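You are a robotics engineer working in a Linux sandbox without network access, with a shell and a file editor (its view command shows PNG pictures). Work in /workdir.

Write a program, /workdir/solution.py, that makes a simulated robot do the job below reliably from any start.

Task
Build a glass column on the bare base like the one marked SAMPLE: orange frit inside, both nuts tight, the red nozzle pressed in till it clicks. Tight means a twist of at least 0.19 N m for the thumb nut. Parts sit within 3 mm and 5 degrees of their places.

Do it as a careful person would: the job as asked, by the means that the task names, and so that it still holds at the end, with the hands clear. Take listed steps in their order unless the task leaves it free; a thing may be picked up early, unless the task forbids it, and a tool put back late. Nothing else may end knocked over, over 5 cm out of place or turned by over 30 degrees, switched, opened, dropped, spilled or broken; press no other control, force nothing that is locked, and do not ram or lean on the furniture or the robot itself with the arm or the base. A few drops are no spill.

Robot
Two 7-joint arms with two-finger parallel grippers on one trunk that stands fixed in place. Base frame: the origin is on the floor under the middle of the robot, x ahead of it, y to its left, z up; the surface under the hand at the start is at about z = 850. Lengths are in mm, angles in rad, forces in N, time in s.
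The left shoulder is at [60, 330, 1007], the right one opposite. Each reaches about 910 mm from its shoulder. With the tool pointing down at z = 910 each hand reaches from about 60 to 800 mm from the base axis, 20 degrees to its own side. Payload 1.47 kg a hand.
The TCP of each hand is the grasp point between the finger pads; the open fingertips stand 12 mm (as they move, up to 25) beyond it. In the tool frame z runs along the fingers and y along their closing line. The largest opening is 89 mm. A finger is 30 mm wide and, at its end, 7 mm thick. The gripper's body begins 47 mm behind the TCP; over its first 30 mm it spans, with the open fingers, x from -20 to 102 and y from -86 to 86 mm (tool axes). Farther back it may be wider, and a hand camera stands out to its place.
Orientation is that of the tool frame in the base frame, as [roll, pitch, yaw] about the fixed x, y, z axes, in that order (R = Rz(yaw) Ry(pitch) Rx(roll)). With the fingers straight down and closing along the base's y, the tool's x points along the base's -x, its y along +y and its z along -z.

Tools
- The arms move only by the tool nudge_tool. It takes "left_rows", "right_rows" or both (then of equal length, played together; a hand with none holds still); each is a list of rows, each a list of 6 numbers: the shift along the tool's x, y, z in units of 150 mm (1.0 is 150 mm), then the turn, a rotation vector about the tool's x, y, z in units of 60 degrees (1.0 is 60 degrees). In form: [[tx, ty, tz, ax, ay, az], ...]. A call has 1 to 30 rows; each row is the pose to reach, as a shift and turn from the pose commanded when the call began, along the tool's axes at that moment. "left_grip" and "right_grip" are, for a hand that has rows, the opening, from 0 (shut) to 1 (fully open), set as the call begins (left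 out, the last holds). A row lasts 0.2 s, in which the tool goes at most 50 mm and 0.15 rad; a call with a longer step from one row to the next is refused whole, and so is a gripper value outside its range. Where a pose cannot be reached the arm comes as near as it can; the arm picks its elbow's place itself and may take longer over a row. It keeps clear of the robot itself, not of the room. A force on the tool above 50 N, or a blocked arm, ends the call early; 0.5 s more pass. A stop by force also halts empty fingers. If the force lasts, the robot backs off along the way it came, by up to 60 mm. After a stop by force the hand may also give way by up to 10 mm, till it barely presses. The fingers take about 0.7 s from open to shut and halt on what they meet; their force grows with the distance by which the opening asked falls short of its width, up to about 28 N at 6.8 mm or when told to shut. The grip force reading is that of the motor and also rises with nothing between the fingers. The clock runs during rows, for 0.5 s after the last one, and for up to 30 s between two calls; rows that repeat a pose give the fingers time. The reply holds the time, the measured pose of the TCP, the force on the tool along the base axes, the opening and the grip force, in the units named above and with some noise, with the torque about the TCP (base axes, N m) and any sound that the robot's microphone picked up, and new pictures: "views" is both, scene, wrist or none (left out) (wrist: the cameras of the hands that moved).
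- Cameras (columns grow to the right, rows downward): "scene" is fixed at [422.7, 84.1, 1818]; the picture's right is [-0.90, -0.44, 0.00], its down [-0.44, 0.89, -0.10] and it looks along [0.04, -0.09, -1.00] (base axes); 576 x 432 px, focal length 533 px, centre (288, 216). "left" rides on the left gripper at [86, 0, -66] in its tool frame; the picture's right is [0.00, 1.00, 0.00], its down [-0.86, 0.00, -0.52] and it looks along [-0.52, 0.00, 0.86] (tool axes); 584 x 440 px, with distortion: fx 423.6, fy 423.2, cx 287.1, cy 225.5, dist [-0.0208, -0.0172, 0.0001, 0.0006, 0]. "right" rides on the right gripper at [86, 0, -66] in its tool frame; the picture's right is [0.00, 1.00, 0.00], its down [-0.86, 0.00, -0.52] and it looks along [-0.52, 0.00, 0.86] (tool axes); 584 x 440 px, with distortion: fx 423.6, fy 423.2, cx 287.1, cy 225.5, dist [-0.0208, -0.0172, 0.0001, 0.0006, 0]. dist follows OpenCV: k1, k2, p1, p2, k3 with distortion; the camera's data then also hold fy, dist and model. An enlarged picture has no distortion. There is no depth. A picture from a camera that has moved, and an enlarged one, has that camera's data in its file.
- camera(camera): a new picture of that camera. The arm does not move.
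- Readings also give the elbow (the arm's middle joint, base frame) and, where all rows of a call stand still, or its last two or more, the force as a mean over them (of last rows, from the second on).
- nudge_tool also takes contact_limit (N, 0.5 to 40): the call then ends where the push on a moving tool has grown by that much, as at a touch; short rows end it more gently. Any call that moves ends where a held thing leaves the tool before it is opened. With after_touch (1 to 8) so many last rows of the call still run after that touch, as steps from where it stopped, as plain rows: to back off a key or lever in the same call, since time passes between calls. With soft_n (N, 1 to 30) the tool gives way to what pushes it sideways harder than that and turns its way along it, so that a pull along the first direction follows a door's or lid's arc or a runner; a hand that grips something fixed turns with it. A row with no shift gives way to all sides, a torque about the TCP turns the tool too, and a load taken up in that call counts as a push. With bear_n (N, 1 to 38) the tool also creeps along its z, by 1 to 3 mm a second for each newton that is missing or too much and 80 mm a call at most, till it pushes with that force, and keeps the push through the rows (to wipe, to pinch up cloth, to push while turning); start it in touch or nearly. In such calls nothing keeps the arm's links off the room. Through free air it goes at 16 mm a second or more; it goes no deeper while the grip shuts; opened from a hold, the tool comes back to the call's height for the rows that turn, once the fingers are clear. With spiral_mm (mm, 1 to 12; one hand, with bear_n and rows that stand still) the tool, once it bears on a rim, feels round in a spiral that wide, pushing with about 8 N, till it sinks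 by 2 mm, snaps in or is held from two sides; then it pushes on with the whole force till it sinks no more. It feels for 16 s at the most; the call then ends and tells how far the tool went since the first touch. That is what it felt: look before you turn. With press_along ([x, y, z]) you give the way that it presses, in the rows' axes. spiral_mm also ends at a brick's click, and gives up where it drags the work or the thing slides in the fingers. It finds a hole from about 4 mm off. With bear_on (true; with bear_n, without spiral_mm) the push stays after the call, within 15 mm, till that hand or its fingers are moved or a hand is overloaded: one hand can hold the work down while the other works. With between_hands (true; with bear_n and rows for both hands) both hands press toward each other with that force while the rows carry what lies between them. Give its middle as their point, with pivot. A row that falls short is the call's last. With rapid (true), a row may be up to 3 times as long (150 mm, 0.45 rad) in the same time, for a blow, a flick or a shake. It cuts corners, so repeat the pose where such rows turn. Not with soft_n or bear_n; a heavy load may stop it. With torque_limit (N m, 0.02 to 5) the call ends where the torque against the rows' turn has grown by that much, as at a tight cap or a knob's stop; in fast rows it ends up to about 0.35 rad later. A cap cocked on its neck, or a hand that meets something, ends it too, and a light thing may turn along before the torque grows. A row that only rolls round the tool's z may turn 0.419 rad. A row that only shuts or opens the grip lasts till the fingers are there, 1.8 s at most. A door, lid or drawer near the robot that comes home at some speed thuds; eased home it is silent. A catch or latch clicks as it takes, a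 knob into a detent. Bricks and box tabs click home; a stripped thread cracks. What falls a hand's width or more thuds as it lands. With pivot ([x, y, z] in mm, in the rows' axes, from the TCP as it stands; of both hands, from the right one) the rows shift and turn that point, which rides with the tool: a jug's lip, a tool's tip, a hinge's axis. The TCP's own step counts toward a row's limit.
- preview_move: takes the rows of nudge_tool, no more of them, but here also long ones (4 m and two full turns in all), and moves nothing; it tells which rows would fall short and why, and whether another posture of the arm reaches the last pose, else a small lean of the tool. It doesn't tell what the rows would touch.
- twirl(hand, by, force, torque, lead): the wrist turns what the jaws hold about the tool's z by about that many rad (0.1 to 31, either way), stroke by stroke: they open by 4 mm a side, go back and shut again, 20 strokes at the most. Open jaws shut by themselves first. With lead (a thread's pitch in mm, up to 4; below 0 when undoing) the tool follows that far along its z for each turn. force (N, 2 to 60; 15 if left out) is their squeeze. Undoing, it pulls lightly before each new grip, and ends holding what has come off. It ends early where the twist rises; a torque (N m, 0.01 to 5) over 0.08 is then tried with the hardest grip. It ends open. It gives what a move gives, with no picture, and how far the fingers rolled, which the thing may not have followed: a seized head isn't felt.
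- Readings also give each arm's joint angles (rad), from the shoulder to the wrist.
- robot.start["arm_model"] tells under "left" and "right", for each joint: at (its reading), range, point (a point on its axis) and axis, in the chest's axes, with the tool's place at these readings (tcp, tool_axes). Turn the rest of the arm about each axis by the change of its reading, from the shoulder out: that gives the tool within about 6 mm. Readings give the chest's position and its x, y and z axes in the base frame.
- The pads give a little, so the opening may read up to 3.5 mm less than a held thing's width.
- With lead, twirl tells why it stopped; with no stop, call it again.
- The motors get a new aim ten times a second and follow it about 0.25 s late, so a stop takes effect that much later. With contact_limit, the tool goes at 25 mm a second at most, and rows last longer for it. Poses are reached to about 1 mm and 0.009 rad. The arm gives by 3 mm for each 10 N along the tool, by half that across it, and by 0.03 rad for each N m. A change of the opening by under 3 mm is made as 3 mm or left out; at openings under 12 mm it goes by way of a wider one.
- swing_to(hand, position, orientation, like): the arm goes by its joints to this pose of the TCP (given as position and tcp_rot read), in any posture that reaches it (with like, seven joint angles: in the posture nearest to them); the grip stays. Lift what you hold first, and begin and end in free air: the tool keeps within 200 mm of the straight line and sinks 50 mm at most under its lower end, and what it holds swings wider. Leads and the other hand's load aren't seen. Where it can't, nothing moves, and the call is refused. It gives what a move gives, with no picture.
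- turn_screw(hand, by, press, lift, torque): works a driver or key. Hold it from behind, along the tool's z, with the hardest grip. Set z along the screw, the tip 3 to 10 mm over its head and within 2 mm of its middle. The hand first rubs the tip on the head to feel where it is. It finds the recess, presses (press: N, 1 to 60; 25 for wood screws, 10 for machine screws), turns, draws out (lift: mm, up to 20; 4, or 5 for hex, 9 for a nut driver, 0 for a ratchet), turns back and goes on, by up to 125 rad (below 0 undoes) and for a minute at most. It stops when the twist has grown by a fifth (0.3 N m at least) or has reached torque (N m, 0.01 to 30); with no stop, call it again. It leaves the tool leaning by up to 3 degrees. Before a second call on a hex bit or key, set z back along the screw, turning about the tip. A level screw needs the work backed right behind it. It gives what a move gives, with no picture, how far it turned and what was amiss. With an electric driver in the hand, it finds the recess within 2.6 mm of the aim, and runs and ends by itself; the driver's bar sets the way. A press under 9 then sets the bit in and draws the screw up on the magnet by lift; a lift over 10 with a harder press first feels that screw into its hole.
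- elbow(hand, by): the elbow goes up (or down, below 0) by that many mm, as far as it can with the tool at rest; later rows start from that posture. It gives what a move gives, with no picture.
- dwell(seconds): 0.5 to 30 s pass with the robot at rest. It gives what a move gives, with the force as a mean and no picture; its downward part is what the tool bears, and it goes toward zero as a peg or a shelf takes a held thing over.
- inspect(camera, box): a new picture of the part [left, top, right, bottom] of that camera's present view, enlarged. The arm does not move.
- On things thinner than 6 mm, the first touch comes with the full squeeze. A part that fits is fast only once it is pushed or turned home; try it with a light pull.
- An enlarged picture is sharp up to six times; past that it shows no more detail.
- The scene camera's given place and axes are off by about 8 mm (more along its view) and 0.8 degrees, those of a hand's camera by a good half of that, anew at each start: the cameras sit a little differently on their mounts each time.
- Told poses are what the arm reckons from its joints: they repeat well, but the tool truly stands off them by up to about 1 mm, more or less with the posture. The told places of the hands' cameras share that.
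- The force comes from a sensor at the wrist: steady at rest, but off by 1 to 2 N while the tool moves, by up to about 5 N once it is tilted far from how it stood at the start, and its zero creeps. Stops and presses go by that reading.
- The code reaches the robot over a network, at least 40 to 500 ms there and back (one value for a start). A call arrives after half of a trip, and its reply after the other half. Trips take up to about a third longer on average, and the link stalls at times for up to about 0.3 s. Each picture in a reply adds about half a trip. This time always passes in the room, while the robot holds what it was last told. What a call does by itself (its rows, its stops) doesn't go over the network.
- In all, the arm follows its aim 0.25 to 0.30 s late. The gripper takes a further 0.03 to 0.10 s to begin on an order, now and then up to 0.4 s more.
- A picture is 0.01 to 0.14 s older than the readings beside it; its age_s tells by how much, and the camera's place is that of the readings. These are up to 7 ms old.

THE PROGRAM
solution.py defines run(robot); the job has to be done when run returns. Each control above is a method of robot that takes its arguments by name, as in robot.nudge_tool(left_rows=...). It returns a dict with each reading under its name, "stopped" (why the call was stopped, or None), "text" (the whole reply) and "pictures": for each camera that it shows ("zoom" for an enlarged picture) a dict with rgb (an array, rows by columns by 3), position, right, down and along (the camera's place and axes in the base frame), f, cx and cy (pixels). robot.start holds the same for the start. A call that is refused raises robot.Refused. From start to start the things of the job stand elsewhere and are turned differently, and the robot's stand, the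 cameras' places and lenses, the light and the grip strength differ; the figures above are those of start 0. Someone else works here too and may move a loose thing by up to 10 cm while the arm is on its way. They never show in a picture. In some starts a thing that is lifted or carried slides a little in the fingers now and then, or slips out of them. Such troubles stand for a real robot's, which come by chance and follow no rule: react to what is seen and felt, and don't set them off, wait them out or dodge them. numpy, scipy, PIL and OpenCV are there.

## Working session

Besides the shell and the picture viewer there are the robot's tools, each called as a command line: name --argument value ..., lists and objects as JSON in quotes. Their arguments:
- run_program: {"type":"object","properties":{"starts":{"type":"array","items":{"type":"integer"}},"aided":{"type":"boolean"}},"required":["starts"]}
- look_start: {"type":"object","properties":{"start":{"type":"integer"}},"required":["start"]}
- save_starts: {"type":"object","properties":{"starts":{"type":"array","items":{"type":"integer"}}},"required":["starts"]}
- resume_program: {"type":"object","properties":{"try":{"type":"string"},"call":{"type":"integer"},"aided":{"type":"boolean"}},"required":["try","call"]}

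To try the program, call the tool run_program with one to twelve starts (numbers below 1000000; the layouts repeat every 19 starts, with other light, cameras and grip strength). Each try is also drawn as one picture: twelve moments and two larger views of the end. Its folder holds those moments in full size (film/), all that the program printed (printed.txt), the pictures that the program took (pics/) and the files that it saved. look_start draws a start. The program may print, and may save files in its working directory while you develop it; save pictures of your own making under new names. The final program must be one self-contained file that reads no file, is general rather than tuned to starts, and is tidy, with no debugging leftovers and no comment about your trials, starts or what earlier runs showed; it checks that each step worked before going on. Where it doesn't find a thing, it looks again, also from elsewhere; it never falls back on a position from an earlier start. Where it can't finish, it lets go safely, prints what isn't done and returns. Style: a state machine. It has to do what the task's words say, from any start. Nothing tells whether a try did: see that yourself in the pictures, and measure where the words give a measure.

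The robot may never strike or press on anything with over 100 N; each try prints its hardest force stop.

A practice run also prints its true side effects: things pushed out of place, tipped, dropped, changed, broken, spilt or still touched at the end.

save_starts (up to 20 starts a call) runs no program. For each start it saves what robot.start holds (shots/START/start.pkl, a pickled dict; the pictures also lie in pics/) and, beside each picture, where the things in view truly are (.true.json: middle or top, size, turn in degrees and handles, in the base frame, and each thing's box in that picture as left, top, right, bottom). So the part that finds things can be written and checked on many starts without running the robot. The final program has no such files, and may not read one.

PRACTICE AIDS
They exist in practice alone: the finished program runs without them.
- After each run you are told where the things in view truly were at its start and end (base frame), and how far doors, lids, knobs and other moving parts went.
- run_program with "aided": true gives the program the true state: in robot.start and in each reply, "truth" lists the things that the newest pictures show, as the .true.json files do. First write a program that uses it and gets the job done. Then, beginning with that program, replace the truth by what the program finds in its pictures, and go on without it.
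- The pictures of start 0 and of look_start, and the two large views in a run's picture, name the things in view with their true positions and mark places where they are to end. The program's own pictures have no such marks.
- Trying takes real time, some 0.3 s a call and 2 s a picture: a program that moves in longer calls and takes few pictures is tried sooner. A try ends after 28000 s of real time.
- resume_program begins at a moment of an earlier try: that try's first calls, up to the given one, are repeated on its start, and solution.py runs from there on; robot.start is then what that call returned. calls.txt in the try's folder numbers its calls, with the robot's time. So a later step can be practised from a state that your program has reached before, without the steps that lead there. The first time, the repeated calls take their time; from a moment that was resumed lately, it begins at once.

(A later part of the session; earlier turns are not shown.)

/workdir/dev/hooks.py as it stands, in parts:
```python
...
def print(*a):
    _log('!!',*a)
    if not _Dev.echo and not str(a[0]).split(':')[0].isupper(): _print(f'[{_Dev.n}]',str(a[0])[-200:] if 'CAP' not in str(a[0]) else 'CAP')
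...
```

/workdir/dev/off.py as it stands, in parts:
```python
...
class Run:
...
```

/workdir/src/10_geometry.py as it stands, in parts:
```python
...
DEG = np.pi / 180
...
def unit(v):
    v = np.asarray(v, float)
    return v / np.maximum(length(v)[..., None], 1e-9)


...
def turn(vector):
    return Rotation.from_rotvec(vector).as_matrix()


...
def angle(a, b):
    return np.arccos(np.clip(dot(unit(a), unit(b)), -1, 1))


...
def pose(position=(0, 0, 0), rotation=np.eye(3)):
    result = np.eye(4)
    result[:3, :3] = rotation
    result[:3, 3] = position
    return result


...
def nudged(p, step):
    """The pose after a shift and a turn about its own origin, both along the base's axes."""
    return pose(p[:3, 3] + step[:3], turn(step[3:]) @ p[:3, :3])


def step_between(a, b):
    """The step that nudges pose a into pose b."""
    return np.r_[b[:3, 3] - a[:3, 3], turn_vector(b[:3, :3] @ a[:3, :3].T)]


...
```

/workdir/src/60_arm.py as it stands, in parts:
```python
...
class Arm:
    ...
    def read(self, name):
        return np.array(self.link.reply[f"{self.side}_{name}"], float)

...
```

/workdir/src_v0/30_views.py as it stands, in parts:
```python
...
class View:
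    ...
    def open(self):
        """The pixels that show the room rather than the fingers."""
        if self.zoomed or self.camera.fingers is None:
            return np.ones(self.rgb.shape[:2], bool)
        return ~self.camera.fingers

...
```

```bash
cd /workdir && cat src/40*.py src/45*.py src/50*.py
```

```text
# ---------------------------------------------------------------------------
# Calibration of the cameras.
# ---------------------------------------------------------------------------

MOUNT = pose((86, 0, -66), turn(-0.5433 * Y) @ turn(np.pi / 2 * Z))     # camera in the tool frame


def finger_outline(opening):
    """The straight edges of the open fingers that a hand camera sees against the bench."""
    half, tip = opening / 2, tip_reach(opening)
    ends = [((-15, half, tip - 13), (-15, half, tip - 6)),
            ((-10, half, tip - 1), (10, half, tip - 1)),
            ((16, half + 7, tip - 13), (16, half + 7, tip - 5))]
    lines = np.vstack([segment(np.multiply(a, mirror), np.multiply(b, mirror), 0.5)
                       for a, b in ends for mirror in ((1, 1, 1), (1, -1, 1))])
    return lines[:, :3], lines[:, 3:]


def calibrate_on_fingers(views, opening):
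    """Seat a hand camera by its own fingers, which are what stays dark in all its pictures."""
    camera = views[0].camera
    brightest = np.sort([view.rgb.mean(-1) for view in views], axis=0)[-2:].mean(0)
    dark, light = np.percentile(brightest, [4, 40])
    cutout = np.clip(2 * (brightest - dark) / (light - dark) - 0.5, 0, 1)
    view = View({"rgb": np.dstack([255 * cutout] * 3), "f": 1, "cx": 0, "cy": 0,
                 **dict(zip(("right", "down", "along", "position"), MOUNT[:3].T))}, camera)
    view.lens = views[0].lens
    camera.correction, tool = np.eye(4), np.eye(4)
    for span in (16, 16, 12, 8, 6, 4, 2, 1, 0.5):
        match = match_edges(view, *finger_outline(opening), tool, span)
        for _ in range(3):
            tool = improve(tool, [match], span, np.eye(4), leeway(10, 10, 0.004, 0.004))
    camera.correction = inverse(MOUNT) @ inverse(tool) @ MOUNT
    return match


def calibrate_colour(views):
    """The bench makes up most of what is bright in the pictures."""
    colours = np.log(np.vstack([view.rgb[::4, ::4].reshape(-1, 3) for view in views]) + 8.0)
    light = colours.mean(1, keepdims=True)
    tints = (colours - light)[light[:, 0] > np.percentile(light, 55)]
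    tint = np.median(tints[tints[:, 2] < np.percentile(tints[:, 2], 70)], axis=0)
    views[0].camera.bench_tint = np.median(tints[abs(tints - tint).max(1) < 0.04], axis=0)


def match_middle(thing, view, span):
    pixels, whole = colour_patch(thing.kind, thing.middle, view)
    centre = pixels.mean(0) if len(pixels) else np.zeros(2)
    return Match(view, np.zeros((2, 3)), view.planes(centre, np.eye(2)),
                 np.full(2, 0.1 * (len(pixels) > 0 and whole.all())))


def match_shape(thing, view, span):
    return match_edges(view, *visible_edges(thing.kind.solid, thing.pose, view), thing.pose, span)


def calibrate_on_things(things, views, finger_matches, matcher, spans):
    """Refine the hand cameras' seats and the things' poses together."""
    cameras = [match.view.camera for match in finger_matches]
    count = 6 * (len(cameras) + len(things))
    for span in spans:
        pairs = [(match, None) for match in finger_matches]
        pairs += [(matcher(thing, view, span), index) for index, thing in enumerate(things)
                  for view in views_of(thing.kind, thing.middle, views, len(views))]
        for _ in range(2):
            normal = np.kron(np.eye(count // 6), leeway(5, 5, 0.1, 0.1))
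            pull = np.zeros(count)
            for match, index in pairs:
                place = np.eye(4) if index is None else things[index].pose
                miss, weights, by_thing, slope = match.terms(place, span)
                columns = 6 * cameras.index(match.view.camera) + np.arange(6)
                if index is not None:
                    columns = np.r_[columns, 6 * (len(cameras) + index) + np.arange(6)]
                    slope = np.c_[slope, by_thing]
                normal[np.ix_(columns, columns)] += slope.T * weights @ slope
                pull[columns] += slope.T @ (weights * miss)
            steps = -np.linalg.solve(normal, pull).reshape(-1, 6)
            for camera, step in zip(cameras, steps):
                camera.correction = camera.correction @ pose(step[:3], turn(step[3:]))
            for thing, step in zip(things, steps[len(cameras):]):
                thing.pose = nudged(thing.pose, step)


def calibrate(bench, views_by_hand, openings):
    """Calibrate the hand cameras on their fingers, then on colour patches, then on edges."""
    finger_matches = list(map(calibrate_on_fingers, views_by_hand, openings))
    for views in views_by_hand:
        calibrate_colour(views)
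    views = sum(views_by_hand, [])
    patches = [Thing(kind, pose(spot)) for kind, count in ((FRIT, 1), (NOZZLE, 1), (NUT, 3), (INLET, 1))
               for spot in colour_spots(kind, views, bench.level)[:count]]
    calibrate_on_things(patches, views, finger_matches, match_middle, (8, 5, 3, 2))
    bench.take_stock(views)
    things = [thing for thing in (bench.base, bench.board, *bench.loose)
              if thing.score and thing.kind is not TUBE]
    calibrate_on_things(things, views, finger_matches, match_shape, (2, 1, 0.7, 0.5))
    feet = [np.vstack(thing.hulls())[:, 2].min() for thing in things]
    bench.level = float(np.median([foot for foot in feet if abs(foot - bench.level) < 8] + [bench.level]))


# ---------------------------------------------------------------------------
# Looking at a part in the fingers and on the column.
# ---------------------------------------------------------------------------

def fit_in_hand(load, view):
    """A held thing's pose in the tool frame. It can only slide and turn between the pads."""
    tool, solid, views = view.told @ inverse(MOUNT), load.kind.solid, [view.uncovered()]
    axes = np.kron(np.eye(2), tool[:3, :3])
    firmness = axes @ np.diag(1 / np.array([1.0, 0.3, 1.0, 0.003, 0.03, 0.003]) ** 2) @ axes.T
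    slides = lattice(np.arange(-12, 12.1), [0], np.arange(-12, 12.1)) @ tool[:3, :3].T
    scans = [scan_edges(solid, nudged(tool @ load.pose, np.r_[0, 0, 0, pitch * DEG * tool[:3, 1]]),
                        views, slides) for pitch in range(-24, 25, 6)]
    ray = np.r_[unit(apply(tool, load.middle) - view.pose[:3, 3]), 0, 0, 0]
    place, score = fit_edges(solid, tool @ load.pose, views, firmness + 20 * np.outer(ray, ray), 1.5)
    stake = score + 0.04
    for guess, _ in sorted(scans, key=lambda scan: -scan[1])[:3]:
        slid = fit_edges(solid, guess, views, firmness, 1.5)
        if slid[1] > stake:
            place, score = slid
            stake = score
    return dataclasses.replace(load, pose=inverse(tool) @ place, score=score)


def fit_on_column(fitting, base, views):
    """The part at its seat, or wherever it has stuck on the way down to it."""
    kind = fitting.kind
    seat = base @ pose(fitting.seat)
    heights = lattice([0], [0], np.arange(-6 if kind is NUT else 0, fitting.entry + 1))
    stuck, _ = scan_edges(kind.solid, seat, views, heights)
    seated, stuck = refit(kind, seat, views, 1.5), refit(kind, stuck, views, 1.5)
    return stuck if stuck.score > seated.score + 0.03 else seated


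# ---------------------------------------------------------------------------
# What is known about the bench.
# ---------------------------------------------------------------------------

TALLEST = 240.0     # what is not known about a place is taken to be this high


def convincing(thing, share=1.0):
    """Glass and steel rods show fewer of their edges than other things do."""
    return thing.score > share * {TUBE: 0.2, BASE: 0.25}.get(thing.kind, 0.35)


def sighted_edge(picture, level):
    """The x of the bench's near edge, from a picture of the scene camera."""
    view = View(picture, Camera())
    points = lattice(np.arange(150, 900, 5), np.arange(-500, 500, 5), [level])
    points = points[view.shows(view.project(points))]
    columns, rows = view.project(points).astype(int).T
    colours = np.log(blur(view.rgb, 1.5) + 1)[rows, columns]
    colours -= np.median(colours[(points[:, 0] > 500) & (abs(points[:, 1]) < 300)], axis=0)
    light = colours.mean(1)
    on_bench = (abs(light) < 0.3) & (length(colours - light[:, None]) < 0.05)
    return np.percentile(points[on_bench, 0], 2) - 10


class Relief:
    """The height of everything on the bench, as it is and widened by some margins."""

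    GRID = Grid(1.0)

    def __init__(self, level, hulls, clutter=None):
        self.ceiling = level + 175      # higher than a finished column
        known = np.full(self.GRID.shape, level, np.float32)
        for corners in sorted(hulls, key=lambda corners: corners[:, 2].max()):
            fill_hull(known, self.GRID.cells(corners)[:, ::-1], corners[:, 2].max())
        layers = [known]
        if clutter is not None:
            for growth in (2, 4, 8):
                layers.append(dilate(np.maximum(layers[-1], clutter + np.float32(level)), growth))
        self.heights = np.dstack(layers)

    def under(self, points):
        cells = np.clip(np.rint(self.GRID.cells(points)), 0, np.array(self.GRID.shape) - 1)
        return self.heights[tuple(cells.astype(int).T)].T

    def gaps(self, points):
        """How far the points could sink together, for each of the margins."""
        return np.array([(points[:, 2] - layer).min() for layer in self.under(points)])

    def crowding(self, points):
        """What it costs to come near things; infinite where a known one is in the way."""
        known, *widened = np.maximum(-self.gaps(points), 0)
        return np.inf if known else (np.sign(widened) + np.divide(widened, 20)) @ [3, 1, 0.3]

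    def lift(self, points):
        """How far the points must rise to be in free air."""
        return max(0, self.ceiling - points[:, 2].min(), 15 - self.gaps(points)[-1])


class Bench:
    def __init__(self):
        self.level = 850.0
        self.near_edge = 0.0
        self.base, self.sample, self.board = (Thing(kind, np.eye(4)) for kind in (BASE, BASE, BOARD))
        self.loose = [Thing(fitting.kind, np.eye(4)) for fitting in FITTINGS]
        self.fitted = []            # the fittings that are done
        self.clutter = np.full(Relief.GRID.shape, TALLEST, np.float32)     # of unknown things
        self.skyline = self.relief()

    def seat(self, fitting):
        """The pose in which a part is to rest, straight under the place where it enters."""
        entrance = apply(self.base.pose, fitting.seat + fitting.entry * Z)
        return pose(entrance - fitting.entry * Z, turn(azimuth_of(self.base.pose[:3, 0]) * Z))

    def hulls(self, without=()):
        shapes = [(self.base, assembly(self.fitted)), (self.sample, assembly(FITTINGS))]
        shapes += [(thing, thing.kind.solid) for thing in (self.board, *self.loose)]
        return [hull for thing, solid in shapes if thing.score and thing not in without
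                for hull in solid.hulls(thing.pose)]

    def relief(self, without=()):
        return Relief(self.level, self.hulls(without), self.clutter)

    def candidates(self, kind, views):
        """Things of that kind that the views show, resting on the bench, the board or the base."""
        ground = Relief(self.level, self.hulls(self.loose))

        def hover(kind, place):
            points = apply(place, kind.solid.skin)
            return max(ground.gaps(points)[0], 0) + min(points[:, 2].min() - self.level, 0)

        def lies_free(thing):
            points = apply(thing.pose, kind.solid.skin)
            return np.mean(points[:, 2] > ground.under(points)[0]) > 0.4

        spots = colour_spots(kind, views, self.level)[:10 if kind.colour == "black" else 6]
        return filter(lies_free, [recognise(kind, spot, views, hover) for spot in spots])

    @staticmethod
    def is_sample(base, views):
        """Only the sample has a red nozzle on top."""
        top = apply(base.pose, FITTINGS[-1].seat)
        red = [sample(np.float32(view.mask("red")), view.project(top)[None, None]).item()
               for view in views if view.shows(view.project(top))]
        return sum(red) > 0.4 * len(red)

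    @staticmethod
    def assign(things, candidates):
        """Give each thing the best candidate of its kind whose place no other one takes up."""
        for found in sorted(candidates, key=lambda found: -found.score):
            taken = any(thing.score and length(flat(thing.middle - found.middle)) < 12
                        for thing in things)
            wanted = [thing for thing in things if thing.kind is found.kind and not thing.score]
            if wanted and not taken and convincing(found, 0.65):
                wanted[0].pose, wanted[0].score = found.pose, found.score

    def sight_base(self, views):
        """Refine the base's pose; it counts as missing unless the last view shows it."""
        base = self.base
        solid = assembly(self.fitted[:2])
        for fitting in self.fitted:
            if fitting.kind is INLET:       # it hides the rest, and all that follows goes onto it
                solid = INLET.solid.moved(fitting.seat)
        guess = pose(flat(base.middle) + (self.level + PLATE.half[2]) * Z,
                     turn(azimuth_of(base.pose[:3, 0]) * Z))
        shifts = lattice(*[np.arange(-7.5, 7.6, 1.25)] * 2, [0])
        guess, _ = max((scan_edges(solid, guess @ turning(yaw * DEG * Z), views, shifts)
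                        for yaw in (0, -3, 3, -6, 6)), key=lambda scan: scan[1])
        base.pose, _ = fit_edges(solid, guess, views, leeway(5, 1.5, 0.003, 0.1))
        base.score = edge_support(solid, base.pose, views[-1:])
        base.score *= convincing(base)

    def take_stock(self, views, elsewhere=()):
        """Find everything anew, but for parts that are known to be elsewhere."""
        for thing in (self.base, self.sample, self.board, *self.loose):
            thing.score = 0.0
        self.assign([self.board], find_slabs(BOARD, views, self.level))
        bases = find_slabs(BASE, views, self.level)
        self.assign([self.sample], [base for base in bases if self.is_sample(base, views)])
        self.assign([self.base], [base for base in bases if not self.is_sample(base, views)])
        if self.base.score:
            near = views_of(BASE, self.base.middle, views)
            self.sight_base(near[::-1])
            self.base.pose = max((self.base.pose, self.base.pose @ turning(np.pi * Z)),
                                 key=lambda place: edge_support(assembly(self.fitted), place, near))
        parts = [part for part in self.loose if part not in elsewhere]
        kinds = dict.fromkeys(part.kind for part in parts)
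        self.assign(parts, [found for kind in kinds for found in self.candidates(kind, views)])

    def map_clutter(self, views):
        """Carve out the space through which bare bench or known things were seen."""
        grid, heights = Grid(5.0), np.arange(10, TALLEST + 1, 10)
        bare = grid.gather(views, [view.mask("bench") for view in views], [self.level])[0]
        top = bare > 0.7 * grid.gather(views, [view.clear for view in views], [self.level])[0] + 0.1
        rows, columns = np.nonzero(ndimage.binary_opening(top, iterations=4))
        corner = grid.point((rows.min(initial=999), columns.min(initial=999)), self.level)
        empty = []
        for view in views:
            edges = np.hypot(*[length(slope) for slope in view.slopes]) > 5
            other = ndimage.binary_opening(~view.mask("bench") & view.clear) | edges
            other &= ~view.silhouette(self.hulls(), 7)
            empty.append(dilate(np.uint8(other), 4) == 0)
        free = grid.gather(views, empty, self.level + heights)
        seen = grid.gather(views, [view.clear for view in views], self.level + heights)
        stacked = np.logical_and.accumulate(free <= 0.3 * seen + 0.1).sum(0)
        near_row, end_column = grid.cells(corner).astype(int) + 4
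        stacked[:near_row] = stacked[:, :end_column] = 0       # off the bench there is only floor
        solid = dilate(np.uint8(stacked > 4), 2) * (stacked > 1)      # shadows and stains stay low
        self.clutter = np.kron(10 * stacked * solid, np.ones((5, 5))).astype(np.float32)
        self.skyline = self.relief()
```

```bash
cd /workdir && cat dev/hooks.py dev/build.py dev/off.py dev/lg.py dev/su.py dev/ed.py dev/common.py dev/plan1.py; ls; ls tries | tail -30; nproc
```

```text
# ===== DEV HOOKS =====
import pickle as _pk, time as _time, traceback as _tb
np.set_printoptions(precision=1, suppress=True, linewidth=200)
_NAMES={'column base':BASE,'outlet block':OUTLET,'seal ring':RING,'column tube':TUBE,'frit':FRIT,'inlet block':INLET,'thumb nut':NUT,'inlet nozzle':NOZZLE,'column parts board':BOARD}
_CAP=1700
class _Dev:
    n=0; replies=[]; truth=None; clock=0; snaps={}; lines=[]; job=None; echo=False
def _log(*a):
    s=f'{_Dev.n:3d} {_Dev.clock:5.0f} '+' '.join(map(str,a)); _Dev.lines.append(s)
    if _Dev.echo: _print(s)
_print=print
def print(*a):
    _log('!!',*a)
    if not _Dev.echo and not str(a[0]).split(':')[0].isupper(): _print(f'[{_Dev.n}]',str(a[0])[-200:] if 'CAP' not in str(a[0]) else 'CAP')
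class _Rec:
    def __init__(s,r): s.r=r; s.start=r.start; s.Refused=r.Refused; s.keep(r.start,'start',{})
    def keep(s,rep,name,kw):
        d={k:v for k,v in rep.items() if k!='pictures'}; d['pictures']={c:{k:v for k,v in p.items() if k!='rgb'} for c,p in (rep.get('pictures') or {}).items()}
        _Dev.replies.append((_Dev.n,name,kw,d)); _Dev.clock=rep.get('clock',_Dev.clock)
        if rep.get('pictures'): _Dev.truth=rep.get('truth')
    def __getattr__(s,name):
        def f(**kw):
            _Dev.n+=1
            if _Dev.clock>_CAP: raise RuntimeError('CAP')
            rep=getattr(s.r,name)(**kw); s.keep(rep,name,kw)
            h=kw.get('hand') or ('left' if 'left_rows' in kw else 'right')
            o={k:(round(v,2) if isinstance(v,float) else v) for k,v in kw.items() if not k.endswith('_rows') and k not in('press_along','hand')}
            ex={a[-22:]:b for a,b in rep.items() if not a.startswith(('left_','right_','chest','clock','text','pictures','truth','stopped','right joints','left joints','taken'))}
            if h+'_position' in rep: _log('   .',name[:5],h[0],len(kw.get(h+'_rows',[])),o or '','p',rep[h+'_position'],'F',rep[h+'_ft_force'],'Mz',rep[h+'_wrist_torque'][2],'w',rep[h+'_grip_width'],rep[h+'_grasp_force'],(rep['stopped'] or '').split(';')[0][10:],ex or '')
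            return rep
        return f
def _err(kind,mid):
    c=[np.array(t['centre'],float)-(70*Z if kind is BASE else 0) for t in _Dev.truth or [] if _NAMES.get(t['name']) is kind]
    if not c: return ''
    i=int(np.argmin([length(x-mid) for x in c])); t=[t for t in _Dev.truth if _NAMES.get(t['name']) is kind][i]
    return f"err {mid-c[i]} ttilt {t.get('tilt')}"
def _wrap(cls,name,after):
    f=getattr(cls,name)
    def g(self,*a,**k):
        r=f(self,*a,**k); after(self,r,*a); return r
    setattr(cls,name,g)
def _th(t): return f'{t.kind.name} {t.middle} tilt {t.tilt/DEG:.1f} s {t.score:.2f}'
_wrap(Bench,'sight_base',lambda b,r,v:_log(' base',len(v),_th(b.base),f'yaw {azimuth_of(b.base.pose[:3,0])/DEG:.1f}',_err(BASE,b.base.middle)))
_wrap(Bench,'map_clutter',lambda b,r,v:_log(' stock level',round(b.level,1),'edge',b.near_edge,'|',' | '.join(_th(t) for t in [b.base,b.sample,b.board]+b.loose)))
_sp=ColumnBuilder.sight_part
def _sight_part(j,v):
    try: _sp(j,v)
    finally: _log(' part',_th(j.part),f'raw {edge_support(j.part.kind.solid,j.part.pose,v[-1:]):.2f}',_err(j.part.kind,j.part.middle))
ColumnBuilder.sight_part=_sight_part
_fih=fit_in_hand
def fit_in_hand(load,view,*a):
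    r=_fih(load,view,*a); d=step_between(load.pose,r.pose); _log(' hand',r.kind.name,r.middle,'moved',d[:3],f'pitch {d[4]/DEG:.1f} s {r.score:.2f}',_err(r.kind,apply(view.told@inverse(MOUNT),r.middle))); return r
_foc=fit_on_column
def fit_on_column(f,base,views):
    r=_foc(f,base,views); _log(' check',_th(r),'off',apply(inverse(base),r.middle)-f.seat,_err(r.kind,r.middle)); return r
class _P(_pk.Pickler):
    def persistent_id(s,o):
        if isinstance(o,Kind): return 'K'+o.name
        if isinstance(o,Fitting): return 'F%d'%FITTINGS.index(o)
        if isinstance(o,Link): return 'L'
        if isinstance(o,(Relief,Planner,View)): return 'N'
        if isinstance(o,type) and globals().get(o.__name__) is o: return 'C'+o.__name__
class _U(_pk.Unpickler):
    def persistent_load(s,i): return {'K':lambda:[k for k in _NAMES.values() if k.name==i[1:]][0],'F':lambda:FITTINGS[int(i[1:])],'L':lambda:s.link,'N':lambda:None,'C':lambda:globals()[i[1:]]}[i[0]]()
def _snap(j,state):
    import io,zlib; b=io.BytesIO(); _P(b).dump((state.name,j.__dict__)); _Dev.snaps.setdefault(_Dev.n,zlib.compress(b.getvalue(),1))
def _restore(robot,blob):
    import io,zlib; j=ColumnBuilder.__new__(ColumnBuilder); u=_U(io.BytesIO(zlib.decompress(blob))); u.link=Link(robot); name,d=u.load(); j.on_column=False; j.__dict__.update(d)
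    j.bench.skyline=j.bench.relief()
    for a in j.arms: a.reach=Reach(a.reach.shoulder)
    if j.part and len(j.bench.fitted)<8: j.planner=Planner(j.bench,j.arms,j.part,j.fitting)
    return j,State[name]
_step=ColumnBuilder.step
def _stepper(j,state):
    _snap(j,state); _log(state.name,len(j.bench.fitted)); r=_step(j,state)
    if state is State.PLAN and r in(State.PICK,State.INSERT,State.SET_DOWN):
        t=j.transfer; u=t.load.pose[:3,2]; _log(' plan',t.arm.side,t.load.kind.name,'direct' if t.direct else f'relay {t.goal[:3,3]} {t.goal[2,2]:.0f}',f'pitch {np.arctan2(u[0],-u[2])/DEG:.0f}',t.load.middle)
    return r
ColumnBuilder.step=_stepper
_RESUME=None
_MODES={}
def _scatter(j):
    rng=np.random.default_rng(int(j.bench.base.middle[0]))
    for part in list(j.bench.loose):
        try:
            j.part=part; P=j.planner=Planner(j.bench,j.arms,part,j.fitting); S=variants(part.kind,part.pose); j.transfer=P.best(S,S,False)
            if not j.transfer: continue
            j.pick(); a=j.arm; spot=P.free_spots[0]+rng.uniform(-25,25,3)*(X+Y)
            T=pose(spot+a.pose[:3,3]-apply(a.pose,a.load.middle),a.pose[:3,:3])
            for _ in range(99):
                G=nudged(T,np.r_[0,0,150,rng.uniform(20,60)*DEG*heading(rng.uniform(0,7))])
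                if a.reach.strain(shifted(G,60*Z))<9: break
            a.travel(G); way=heading(rng.uniform(0,7))@a.pose[:3,:3]; part.pose=a.pose@a.load.pose; a.load=None
            a.nudge([pose(k*20*way) for k in (1,2,3)],**{a.side+'_grip':1.0}); _log(' dropped',part.kind.name,part.middle); part.pose=pose(flat(part.middle)+860*Z); part.score=1
        except Setback as e: print('scatter',e); j.arm.load=None; j.arm.rise()
def run(robot):
    t0=_time.time(); _Dev.n=_RESUME[0] if _RESUME else 0; _Dev.replies=[]; _Dev.snaps={}; _Dev.lines=[]
    robot=_Rec(robot)
    try:
        j,state=_restore(robot,_RESUME[1]) if _RESUME else (ColumnBuilder(robot),State.SURVEY); _Dev.job=j
        if _MODES.get(tuple(robot.start['left_position']))=='scatter': j.step(state); _scatter(j); state=State.SEARCH
        while state is not State.DONE: state=j.step(state)
    except Exception: print(_tb.format_exc()[-900:])
    finally:
        if not _Dev.echo:
            _pk.dump((_Dev.replies,_Dev.snaps),open('rec.pkl','wb')); open('log.txt','w').write('\n'.join(_Dev.lines)+'\n')
            _print('real',round(_time.time()-t0),'cpu',round(_time.process_time()))
"""build.py [final | RUN CALL | mode=n,n ... cap=N]"""
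import glob,sys,pickle
s=''.join(open(f).read() for f in sorted(glob.glob('/workdir/src/*.py')))
A=[a for a in sys.argv[1:] if '=' not in a]
if A!=['final']:
    s+=open('/workdir/dev/hooks.py').read()
    if A:
        sn=pickle.load(open(f'/workdir/runs/{A[0]}/rec.pkl','rb'))[1]; s+=f'_RESUME=({A[1]},{sn[int(A[1])]!r})\n'
    for k,v in (a.split('=') for a in sys.argv[1:] if '=' in a):
        if k=='cap': s+=f'_CAP={v}\n'
        else:
            for n in v.split(','): s+=f"_MODES[{tuple(pickle.load(open(f'/workdir/shots/{n}/start.pkl','rb'))['left_position'])}]={k!r}\n"
open('/workdir/solution.py','w').write(s); compile(s,'s','exec')
"""Offline access to a recorded run."""
exec(open('/workdir/dev/common.py').read())
exec(open('/workdir/dev/hooks.py').read()); print=_print
class Run:
    def __init__(s,name):
        s.dir=glob.glob(f'/workdir/runs/{name}')[0]; r,s.snaps=pickle.load(open(s.dir+'/rec.pkl','rb')); s.rep={n:d for n,_,_,d in r}; s.calls={n:(a,k) for n,a,k,_ in r}
        F=sorted(glob.glob(s.dir+'/pics/*.png'),key=lambda f:int(f.split('/')[-1].split('_')[0])); N=[n for n,a,_,d in r if d['pictures'] and a!='start']; s.files=dict(zip(N[::-1],F[::-1]))
    def job(s,call):
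        n=max(k for k in s.snaps if k<=call and (k>0 or len(s.snaps)==1)) if any(0<k<=call for k in s.snaps) else min(k for k in s.snaps if k>0)
        class R: start=s.rep[n]
        return _restore(R,s.snaps[n])[0]
    def pic(s,call):
        side,p=next(iter(s.rep[call]['pictures'].items())); return side,dict(p,rgb=np.array(Image.open(s.files[call]).convert('RGB')))
    def view(s,call,j=None):
        j=j or s.job(call); side,p=s.pic(call); arm=j.arms[side=='right']; v=View(p,arm.camera); tool=v.told@inverse(MOUNT)
        v.covers=fingers(round(s.rep[call][side+'_grip_width'])).hulls(tool)
        if arm.load: v.covers+=arm.load.kind.solid.hulls(tool@arm.load.pose)
        return v
    def looks(s,a,b): return [n for n in range(a,b+1) if n in s.rep and s.rep[n]['pictures'] and 'scene' not in s.rep[n]['pictures']]
def support_image(v,so,T,mm=None,size=500,c=None):
    c=T[:3,3] if c is None else c; mm=mm or so.radius*1.25
    r=mm/v.pixel_mm(c); uv=v.project(c); k=size/2/r
    M=np.array([[k,0,size/2-k*uv[0]],[0,k,size*.38-k*uv[1]]])
    im=cv2.warpAffine(v.rgb,M,(size,int(size*.76)),flags=cv2.INTER_CUBIC)
    P,D=visible_edges(so,T,v); w=match_edges(v,P,D,T,.6).weights*len(P); px=v.project(apply(T,P))
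    for p,a,sh in zip(px@M[:,:2].T+M[:,2],w,v.shows(px)):
        if abs(p).max()<5000 and sh: cv2.circle(im,tuple(int(round(x*16)) for x in p),16,(0,255,0) if a>.4 else (255,0,255),-1,cv2.LINE_AA,4)
    return im
"""lg.py RUN from to [all]"""
import sys,glob
for l in open(glob.glob(f'/workdir/runs/{sys.argv[1]}/log.txt')[0]):
    w=l.split()
    if w and w[0].isdigit() and int(sys.argv[2])<=int(w[0])<=int(sys.argv[3]) and (len(sys.argv)>4 or w[2]!='.'):
        print(' '.join(w).replace('nudge ','').replace("'contact_limit'",'cl').replace('the force on the tool changed by as much as was asked','TOUCH').replace("'",'')[:260])
"""su.py RUNGLOB [p] : setbacks (and plans)"""
import sys,glob,re
for f in sorted(sum((glob.glob(f'/workdir/runs/{g}/log.txt') for g in sys.argv[1].split(',')),[]),key=lambda f:int(re.findall(r'start(\d+)',f)[0])):
    out=[];last=None
    for l in open(f):
        w=l.split()
        if len(w)>3 and (w[2]=='!!' or (len(sys.argv)>2 and w[2]=='plan')):
            t=' '.join(w[3:]).replace('the ','').replace('; commanded pose is now measured one','').replace('force on tool changed by as much as was asked','TOUCH')
            t=re.sub(r'hand was stopped in row \d+ \(\w+ hand\)','',t)[:75]
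            if t==last: out[-1]+='+'
            else: out.append(f'{w[0]} {t}')
            last=t
    print(f.split('/')[-2][4:],w[1] if len(w)>1 else '','s:',' | '.join(out[:14]))
def sub(name,*pairs):
    import glob
    p=glob.glob(f'/workdir/src/{name}*')[0] if name[0].isdigit() else name; s=open(p).read()
    for a,b in zip(pairs[::2],pairs[1::2]):
        assert s.count(a)==1,(s.count(a),a)
        s=s.replace(a,b)
    open(p,'w').write(s)
def cut(name,a,b,new):
    """replace from a up to (not including) b"""
    import glob
    p=glob.glob(f'/workdir/src/{name}*')[0] if name[0].isdigit() else name; s=open(p).read()
    assert s.count(a)==1,(s.count(a),a)
    i=s.index(a); j=s.index(b,i+1) if b else len(s)
    open(p,'w').write(s[:i]+new+s[j:])
import glob,pickle,sys,time
sys.path.insert(0,'/workdir/dev')
for _f in sorted(glob.glob('/workdir/src/*.py')): exec(compile(open(_f).read(),_f,'exec'))
from sheet import sheet
from PIL import Image
np.set_printoptions(precision=2,suppress=True,linewidth=170)
NAMES={'column base':BASE,'outlet block':OUTLET,'seal ring':RING,'column tube':TUBE,'frit':FRIT,'inlet block':INLET,'thumb nut':NUT,'inlet nozzle':NOZZLE,'column parts board':BOARD}
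def load_survey(f):
    S=pickle.load(open(f,'rb')); cams={h:Camera() for h in('left','right','scene')}
    V=[]; truth={}; other={}
    for s in S:
        v=View(s,cams[s['side']]); v.side=s['side']; v.reading=s.get('reading'); V.append(v); v.pic=s
        if v.side!='scene': v.covers=fingers(88.9).hulls(v.told@inverse(MOUNT))
        for t in s['truth'] or []:
            if t['name'] in NAMES:
                c=np.array(t['centre'],float)
                if t['name']=='column base': c[2]=857
                truth[t['name'],tuple(c)]=dict(t,centre=c,kind=NAMES[t['name']])
            elif 'centre' in t and 'size' in t: other[t['name'],tuple(t['centre'])]=t
    return cams,V,list(truth.values()),list(other.values())
def overlay(v,items,mm=None,size=400,c=None):
    c=items[0][1][:3,3] if c is None else c; mm=mm or items[0][0].radius*1.25
    r=mm/v.pixel_mm(c); uv=v.project(c); k=size/2/r
    M=np.array([[k,0,size/2-k*uv[0]],[0,k,size*.38-k*uv[1]]])
    im=cv2.warpAffine(v.rgb,M,(size,int(size*.76)),flags=cv2.INTER_CUBIC)
    for so,T in items:
        for p in v.project(apply(T,visible_edges(so,T,v)[0]))@M[:,:2].T+M[:,2]:
            if abs(p).max()<5000: cv2.circle(im,tuple(int(round(x*16)) for x in p),10,(0,255,0),-1,cv2.LINE_AA,4)
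    return im
def calibrated(f,b=None):
    cams,V,truth,other=load_survey(f); b=b or Bench(); C,b.level,b.near_edge,T=pickle.load(open(f.replace('survey','cal'),'rb'))
    for h in C: cams[h].__dict__.update(C[h])
    for t,(p,s) in zip([b.base,b.board]+b.loose,T): t.pose,t.score=p,s
    return b,V[:-1],truth,other
def relief_image(b,other=()):
    r=b.relief(); im=cv2.applyColorMap(np.uint8(np.clip(r.heights[...,1]-850,0,255)),cv2.COLORMAP_TURBO)[...,::-1].copy()
    for t in other:
        c=Relief.GRID.cells(np.array(t['centre'],float))[::-1]; cv2.circle(im,tuple(map(int,c)),int(min(t['size'][:2])/2),(255,255,255),2); cv2.putText(im,str(int(t['centre'][2]+t['size'][2]/2-850)),tuple(map(int,c)),0,.9,(255,255,255),2)
    return im[100:800,50:1200]
"""planner on recorded benches with parts in odd attitudes"""
exec(open('/workdir/dev/off.py').read())
def show(P,t):
    if not t: return 'NONE'
    u=t.load.pose[:3,2]; a,b=(p@inverse(t.load.pose) for p in(t.source,t.goal)); g=apply(t.load.pose,(P.kind.tip_levels[0]+5)*Z)
    return f"{t.arm.side[0]} {'col' if t.direct else 'tilt%d'%round(angle(t.goal[:3,2],Z)/DEG)} p{np.arctan2(u[0],-u[2])/DEG:.0f} ({g[0]:.0f},{tip_reach(t.load.width)-g[2]:.0f}) lean {angle(a[:3,2],-Z)/DEG:.0f}/{angle(b[:3,2],-Z)/DEG:.0f}"
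ATT={OUTLET:[0*X,90*X,122*X,158*Y],RING:[0*X,90*Y],TUBE:[0*X,90*Y],FRIT:[0*X,90*Y],INLET:[0*X,39*X,90*X,180*X],NUT:[0*X,43*Y,90*Y,180*Y],NOZZLE:[0*X,90*Y]}
for run in sys.argv[1:]:
    r=Run(run); j=r.job(45); b=j.bench; print('==',run,b.base.middle)
    for fit in FITTINGS:
        part=[p for p in b.loose if p.kind is fit.kind][0]; p0=part.pose
        for a in ATT[fit.kind] if fit is not FITTINGS[5] else []:
            R=turn(1.0*Z)@turn(a*DEG); t0=time.time(); out=[]
            part.pose=pose(flat(p0[:3,3])+(b.level-(fit.kind.solid.corners@R.T)[:,2].min())*Z,R) if a.any() else p0
            for k in range(4):
                P=Planner(b,j.arms,part,fit); t=P.choose(); out.append(show(P,t))
                if not t or t.direct: break
                part.pose=t.goal
                if abs(part.tilt/DEG-50)<1: break
            print(f'{fit.kind.name[:6]:6s} {length(a):3.0f}',' > '.join(out),f'{time.time()-t0:.0f}s')
        b.loose.remove(part); b.fitted.append(fit)
dev
mont.py
pics
runs
shots
solution.py
src
src_v0
src_v1
start0
tab.py
v
2ls: cannot access 'tries': No such file or directory
```

```bash
cd /workdir && cat > dev/kin.py <<'EOF'
exec(open('/workdir/dev/off.py').read())
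def rot(a,t,v): return turn(a*t)@v
def fk(q,side):
    q=np.array(q,float)*([-1,1,-1,1,-1,1,-1] if side=='left' else 1)
    S=np.array([60,330 if side=='left' else -330,1007.])
    u=np.array([np.sin(q[1])*np.cos(q[0]),np.sin(q[1])*np.sin(q[0]),np.cos(q[1])]); n0=np.array([-np.sin(q[0]),np.cos(q[0]),0])
    n=rot(u,q[2],n0); E=S+293*u+52.5*np.cross(n,u); f=rot(n,q[3],u); W=E+342.5*f-77.5*np.cross(n,f); m=rot(f,q[4],n); w=rot(m,q[5],f); o=np.cross(w,m)
    T=W+247*w+76*o; x=rot(w,q[6],o)
    d=unit(W-S); side_=unit(np.cross(Z,d)); up=np.cross(d,side_)
    J=np.array([np.r_[np.cross(a,T-p),a] for a,p in zip([Z,n0,u,n,f,m,w],[S,S,S,E,W,W,T])]).T*([-1,1,-1,1,-1,1,-1] if side=='left' else 1)
    return dict(T=pose(T,np.c_[x,np.cross(w,x),w]),E=E,W=W,n=n,f=f,m=m,psi=np.arctan2((E-S)@side_,(E-S)@up),J=J)
EOF
cat > /tmp/k1.py <<'EOF'
exec(open('/workdir/dev/kin.py').read())
r=Run('025_start6*')
def sim(q,side,steps,wt=np.ones(7)):
    q=np.array(q,float); T0=fk(q,side)['T']; prev=T0
    for st in steps:
        G=T0@st
        for s in (.33,.66,1,1):
            g=nudged(prev,s*step_between(prev,G))
            k=fk(q,side); e=step_between(k['T'],g); J=k['J'].copy(); J[:3]/=1000; e[:3]/=1000
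            q+=wt*(np.linalg.pinv(J*wt)@e)
        prev=G
    return q
for n in sorted(r.rep):
    a,k=r.calls[n]
    for side in('left','right'):
        if a=='nudge_tool' and len(k.get(side+'_rows',[]))>9 and n-1 in r.rep and side+'_joint angles' in r.rep[n-1] or 0:
            q0=r.rep[n-1][side+'_joint angles']; q1=np.array(r.rep[n][side+'_joint angles'])
            if abs(q1-q0).max()<.3 or r.rep[n]['stopped']: continue
            steps=[pose(np.array(x[:3])*150,turn(np.array(x[3:])*60*DEG)) for x in k[side+'_rows']]
            qs=sim(q0,side,steps); K=fk(q1,side)
            print(n,side[0],'lean %3.0f'%(angle(K['T'][:3,2],-Z)/DEG),'psi %4.0f -> %4.0f pinv %4.0f'%(fk(q0,side)['psi']/DEG,K['psi']/DEG,fk(qs,side)['psi']/DEG),q1,'Ez',round(K['E'][2]))
EOF
python3 /tmp/k1.py 2>&1 | head -70; python3 -c "
import pickle;s=pickle.load(open('/workdir/shots/0/start.pkl','rb'));print([k for k in s]);print(s['arm_model']['right'])"
```

```text
1 l lean   0 psi    9 ->   58 pinv   56 [ 0.1 -1.  -0.4  2.1 -0.3  1.9 -1.6] Ez 1210
3 r lean   0 psi  -20 ->  -77 pinv  -77 [ 0.4 -1.1 -0.4  2.1 -0.4  2.  -1.4] Ez 1185
14 l lean  27 psi  -10 ->   -6 pinv   -7 [ 0.7  0.2 -0.6  1.5  0.   1.   0.1] Ez 1290
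22 l lean   0 psi   -3 ->  138 pinv  137 [ 1.3 -1.5 -0.3  2.  -0.6  2.5 -0.6] Ez 1085
24 r lean   1 psi  -77 ->   -3 pinv   -3 [ 1.2 -0.1 -0.6  1.6 -0.   1.6 -2.5] Ez 1302
32 r lean  27 psi   20 ->   17 pinv   16 [ 1.1  0.3 -1.1  1.5  0.2  1.1  0. ] Ez 1284
40 r lean   5 psi   32 ->   42 pinv   44 [ 0.5  0.7 -1.   0.8  0.6  1.8  1.2] Ez 1205
43 r lean   0 psi   42 ->   40 pinv   39 [ 0.8  0.8 -1.   1.3  0.7  1.3  1. ] Ez 1183
51 r lean   1 psi   41 ->    7 pinv    8 [ 1.4  0.1 -0.9  1.7  0.1  1.3  0.2] Ez 1293
73 r lean   0 psi    7 ->  -97 pinv  -95 [ 0.7 -1.2 -0.5  2.1 -0.5  2.2 -1.2] Ez 1156
74 l lean  50 psi  138 ->  102 pinv  103 [ 2.8 -1.5 -1.2  1.5 -1.8  1.   0.3] Ez 1037
179 l lean   1 psi  100 ->  134 pinv  136 [ 1.3 -1.5 -0.4  2.  -0.6  2.5 -0.6] Ez 1088
['stopped', 'text', 'clock', 'left_position', 'left_tcp_rot', 'left_ft_force', 'left_wrist_torque', 'left_grip_width', 'left_grasp_force', 'left_joint angles', 'left_elbow', 'right_position', 'right_tcp_rot', 'right_ft_force', 'right_wrist_torque', 'right_grip_width', 'right_grasp_force', 'right_joint angles', 'right_elbow', 'chest position', 'chest axes', 'pictures', 'arm_model']
{'at': [0.9156, -0.29095, -0.24696, 1.80205, -0.06981, 1.62106, -2.46632], 'range': [[-3.05433, 3.05433], [-2.02458, 2.05949], [-3.05433, 3.05433], [-0.05236, 3.15905], [-3.05433, 3.05433], [-1.65806, 3.10669], [-3.05433, 3.05433]], 'point': [[60.0, -330.0, 0.0], [60.0, -330.0, 0.0], [8.8, -396.6, 280.7], [48.7, -365.8, 295.3], [316.1, -158.8, 390.0], [316.1, -158.8, 390.0], [375.4, -111.2, 293.1]], 'axis': [[0.0, 0.0, 1.0], [-0.7929, 0.6093, 0.0], [-0.1748, -0.2274, 0.958], [-0.6261, 0.7766, 0.0701], [0.7797, 0.624, 0.0511], [-0.6249, 0.7807, 0.0005], [0.0004, 0.0009, -1.0]], 'slides': [False, False, False, False, False, False, False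], 'tcp': [375.5, -111.1, 143.3], 'tool_axes': [[-1.0, 0.0003, -0.0004], [0.0003, 1.0, 0.0009], [0.0004, 0.0009, -1.0]]}
```

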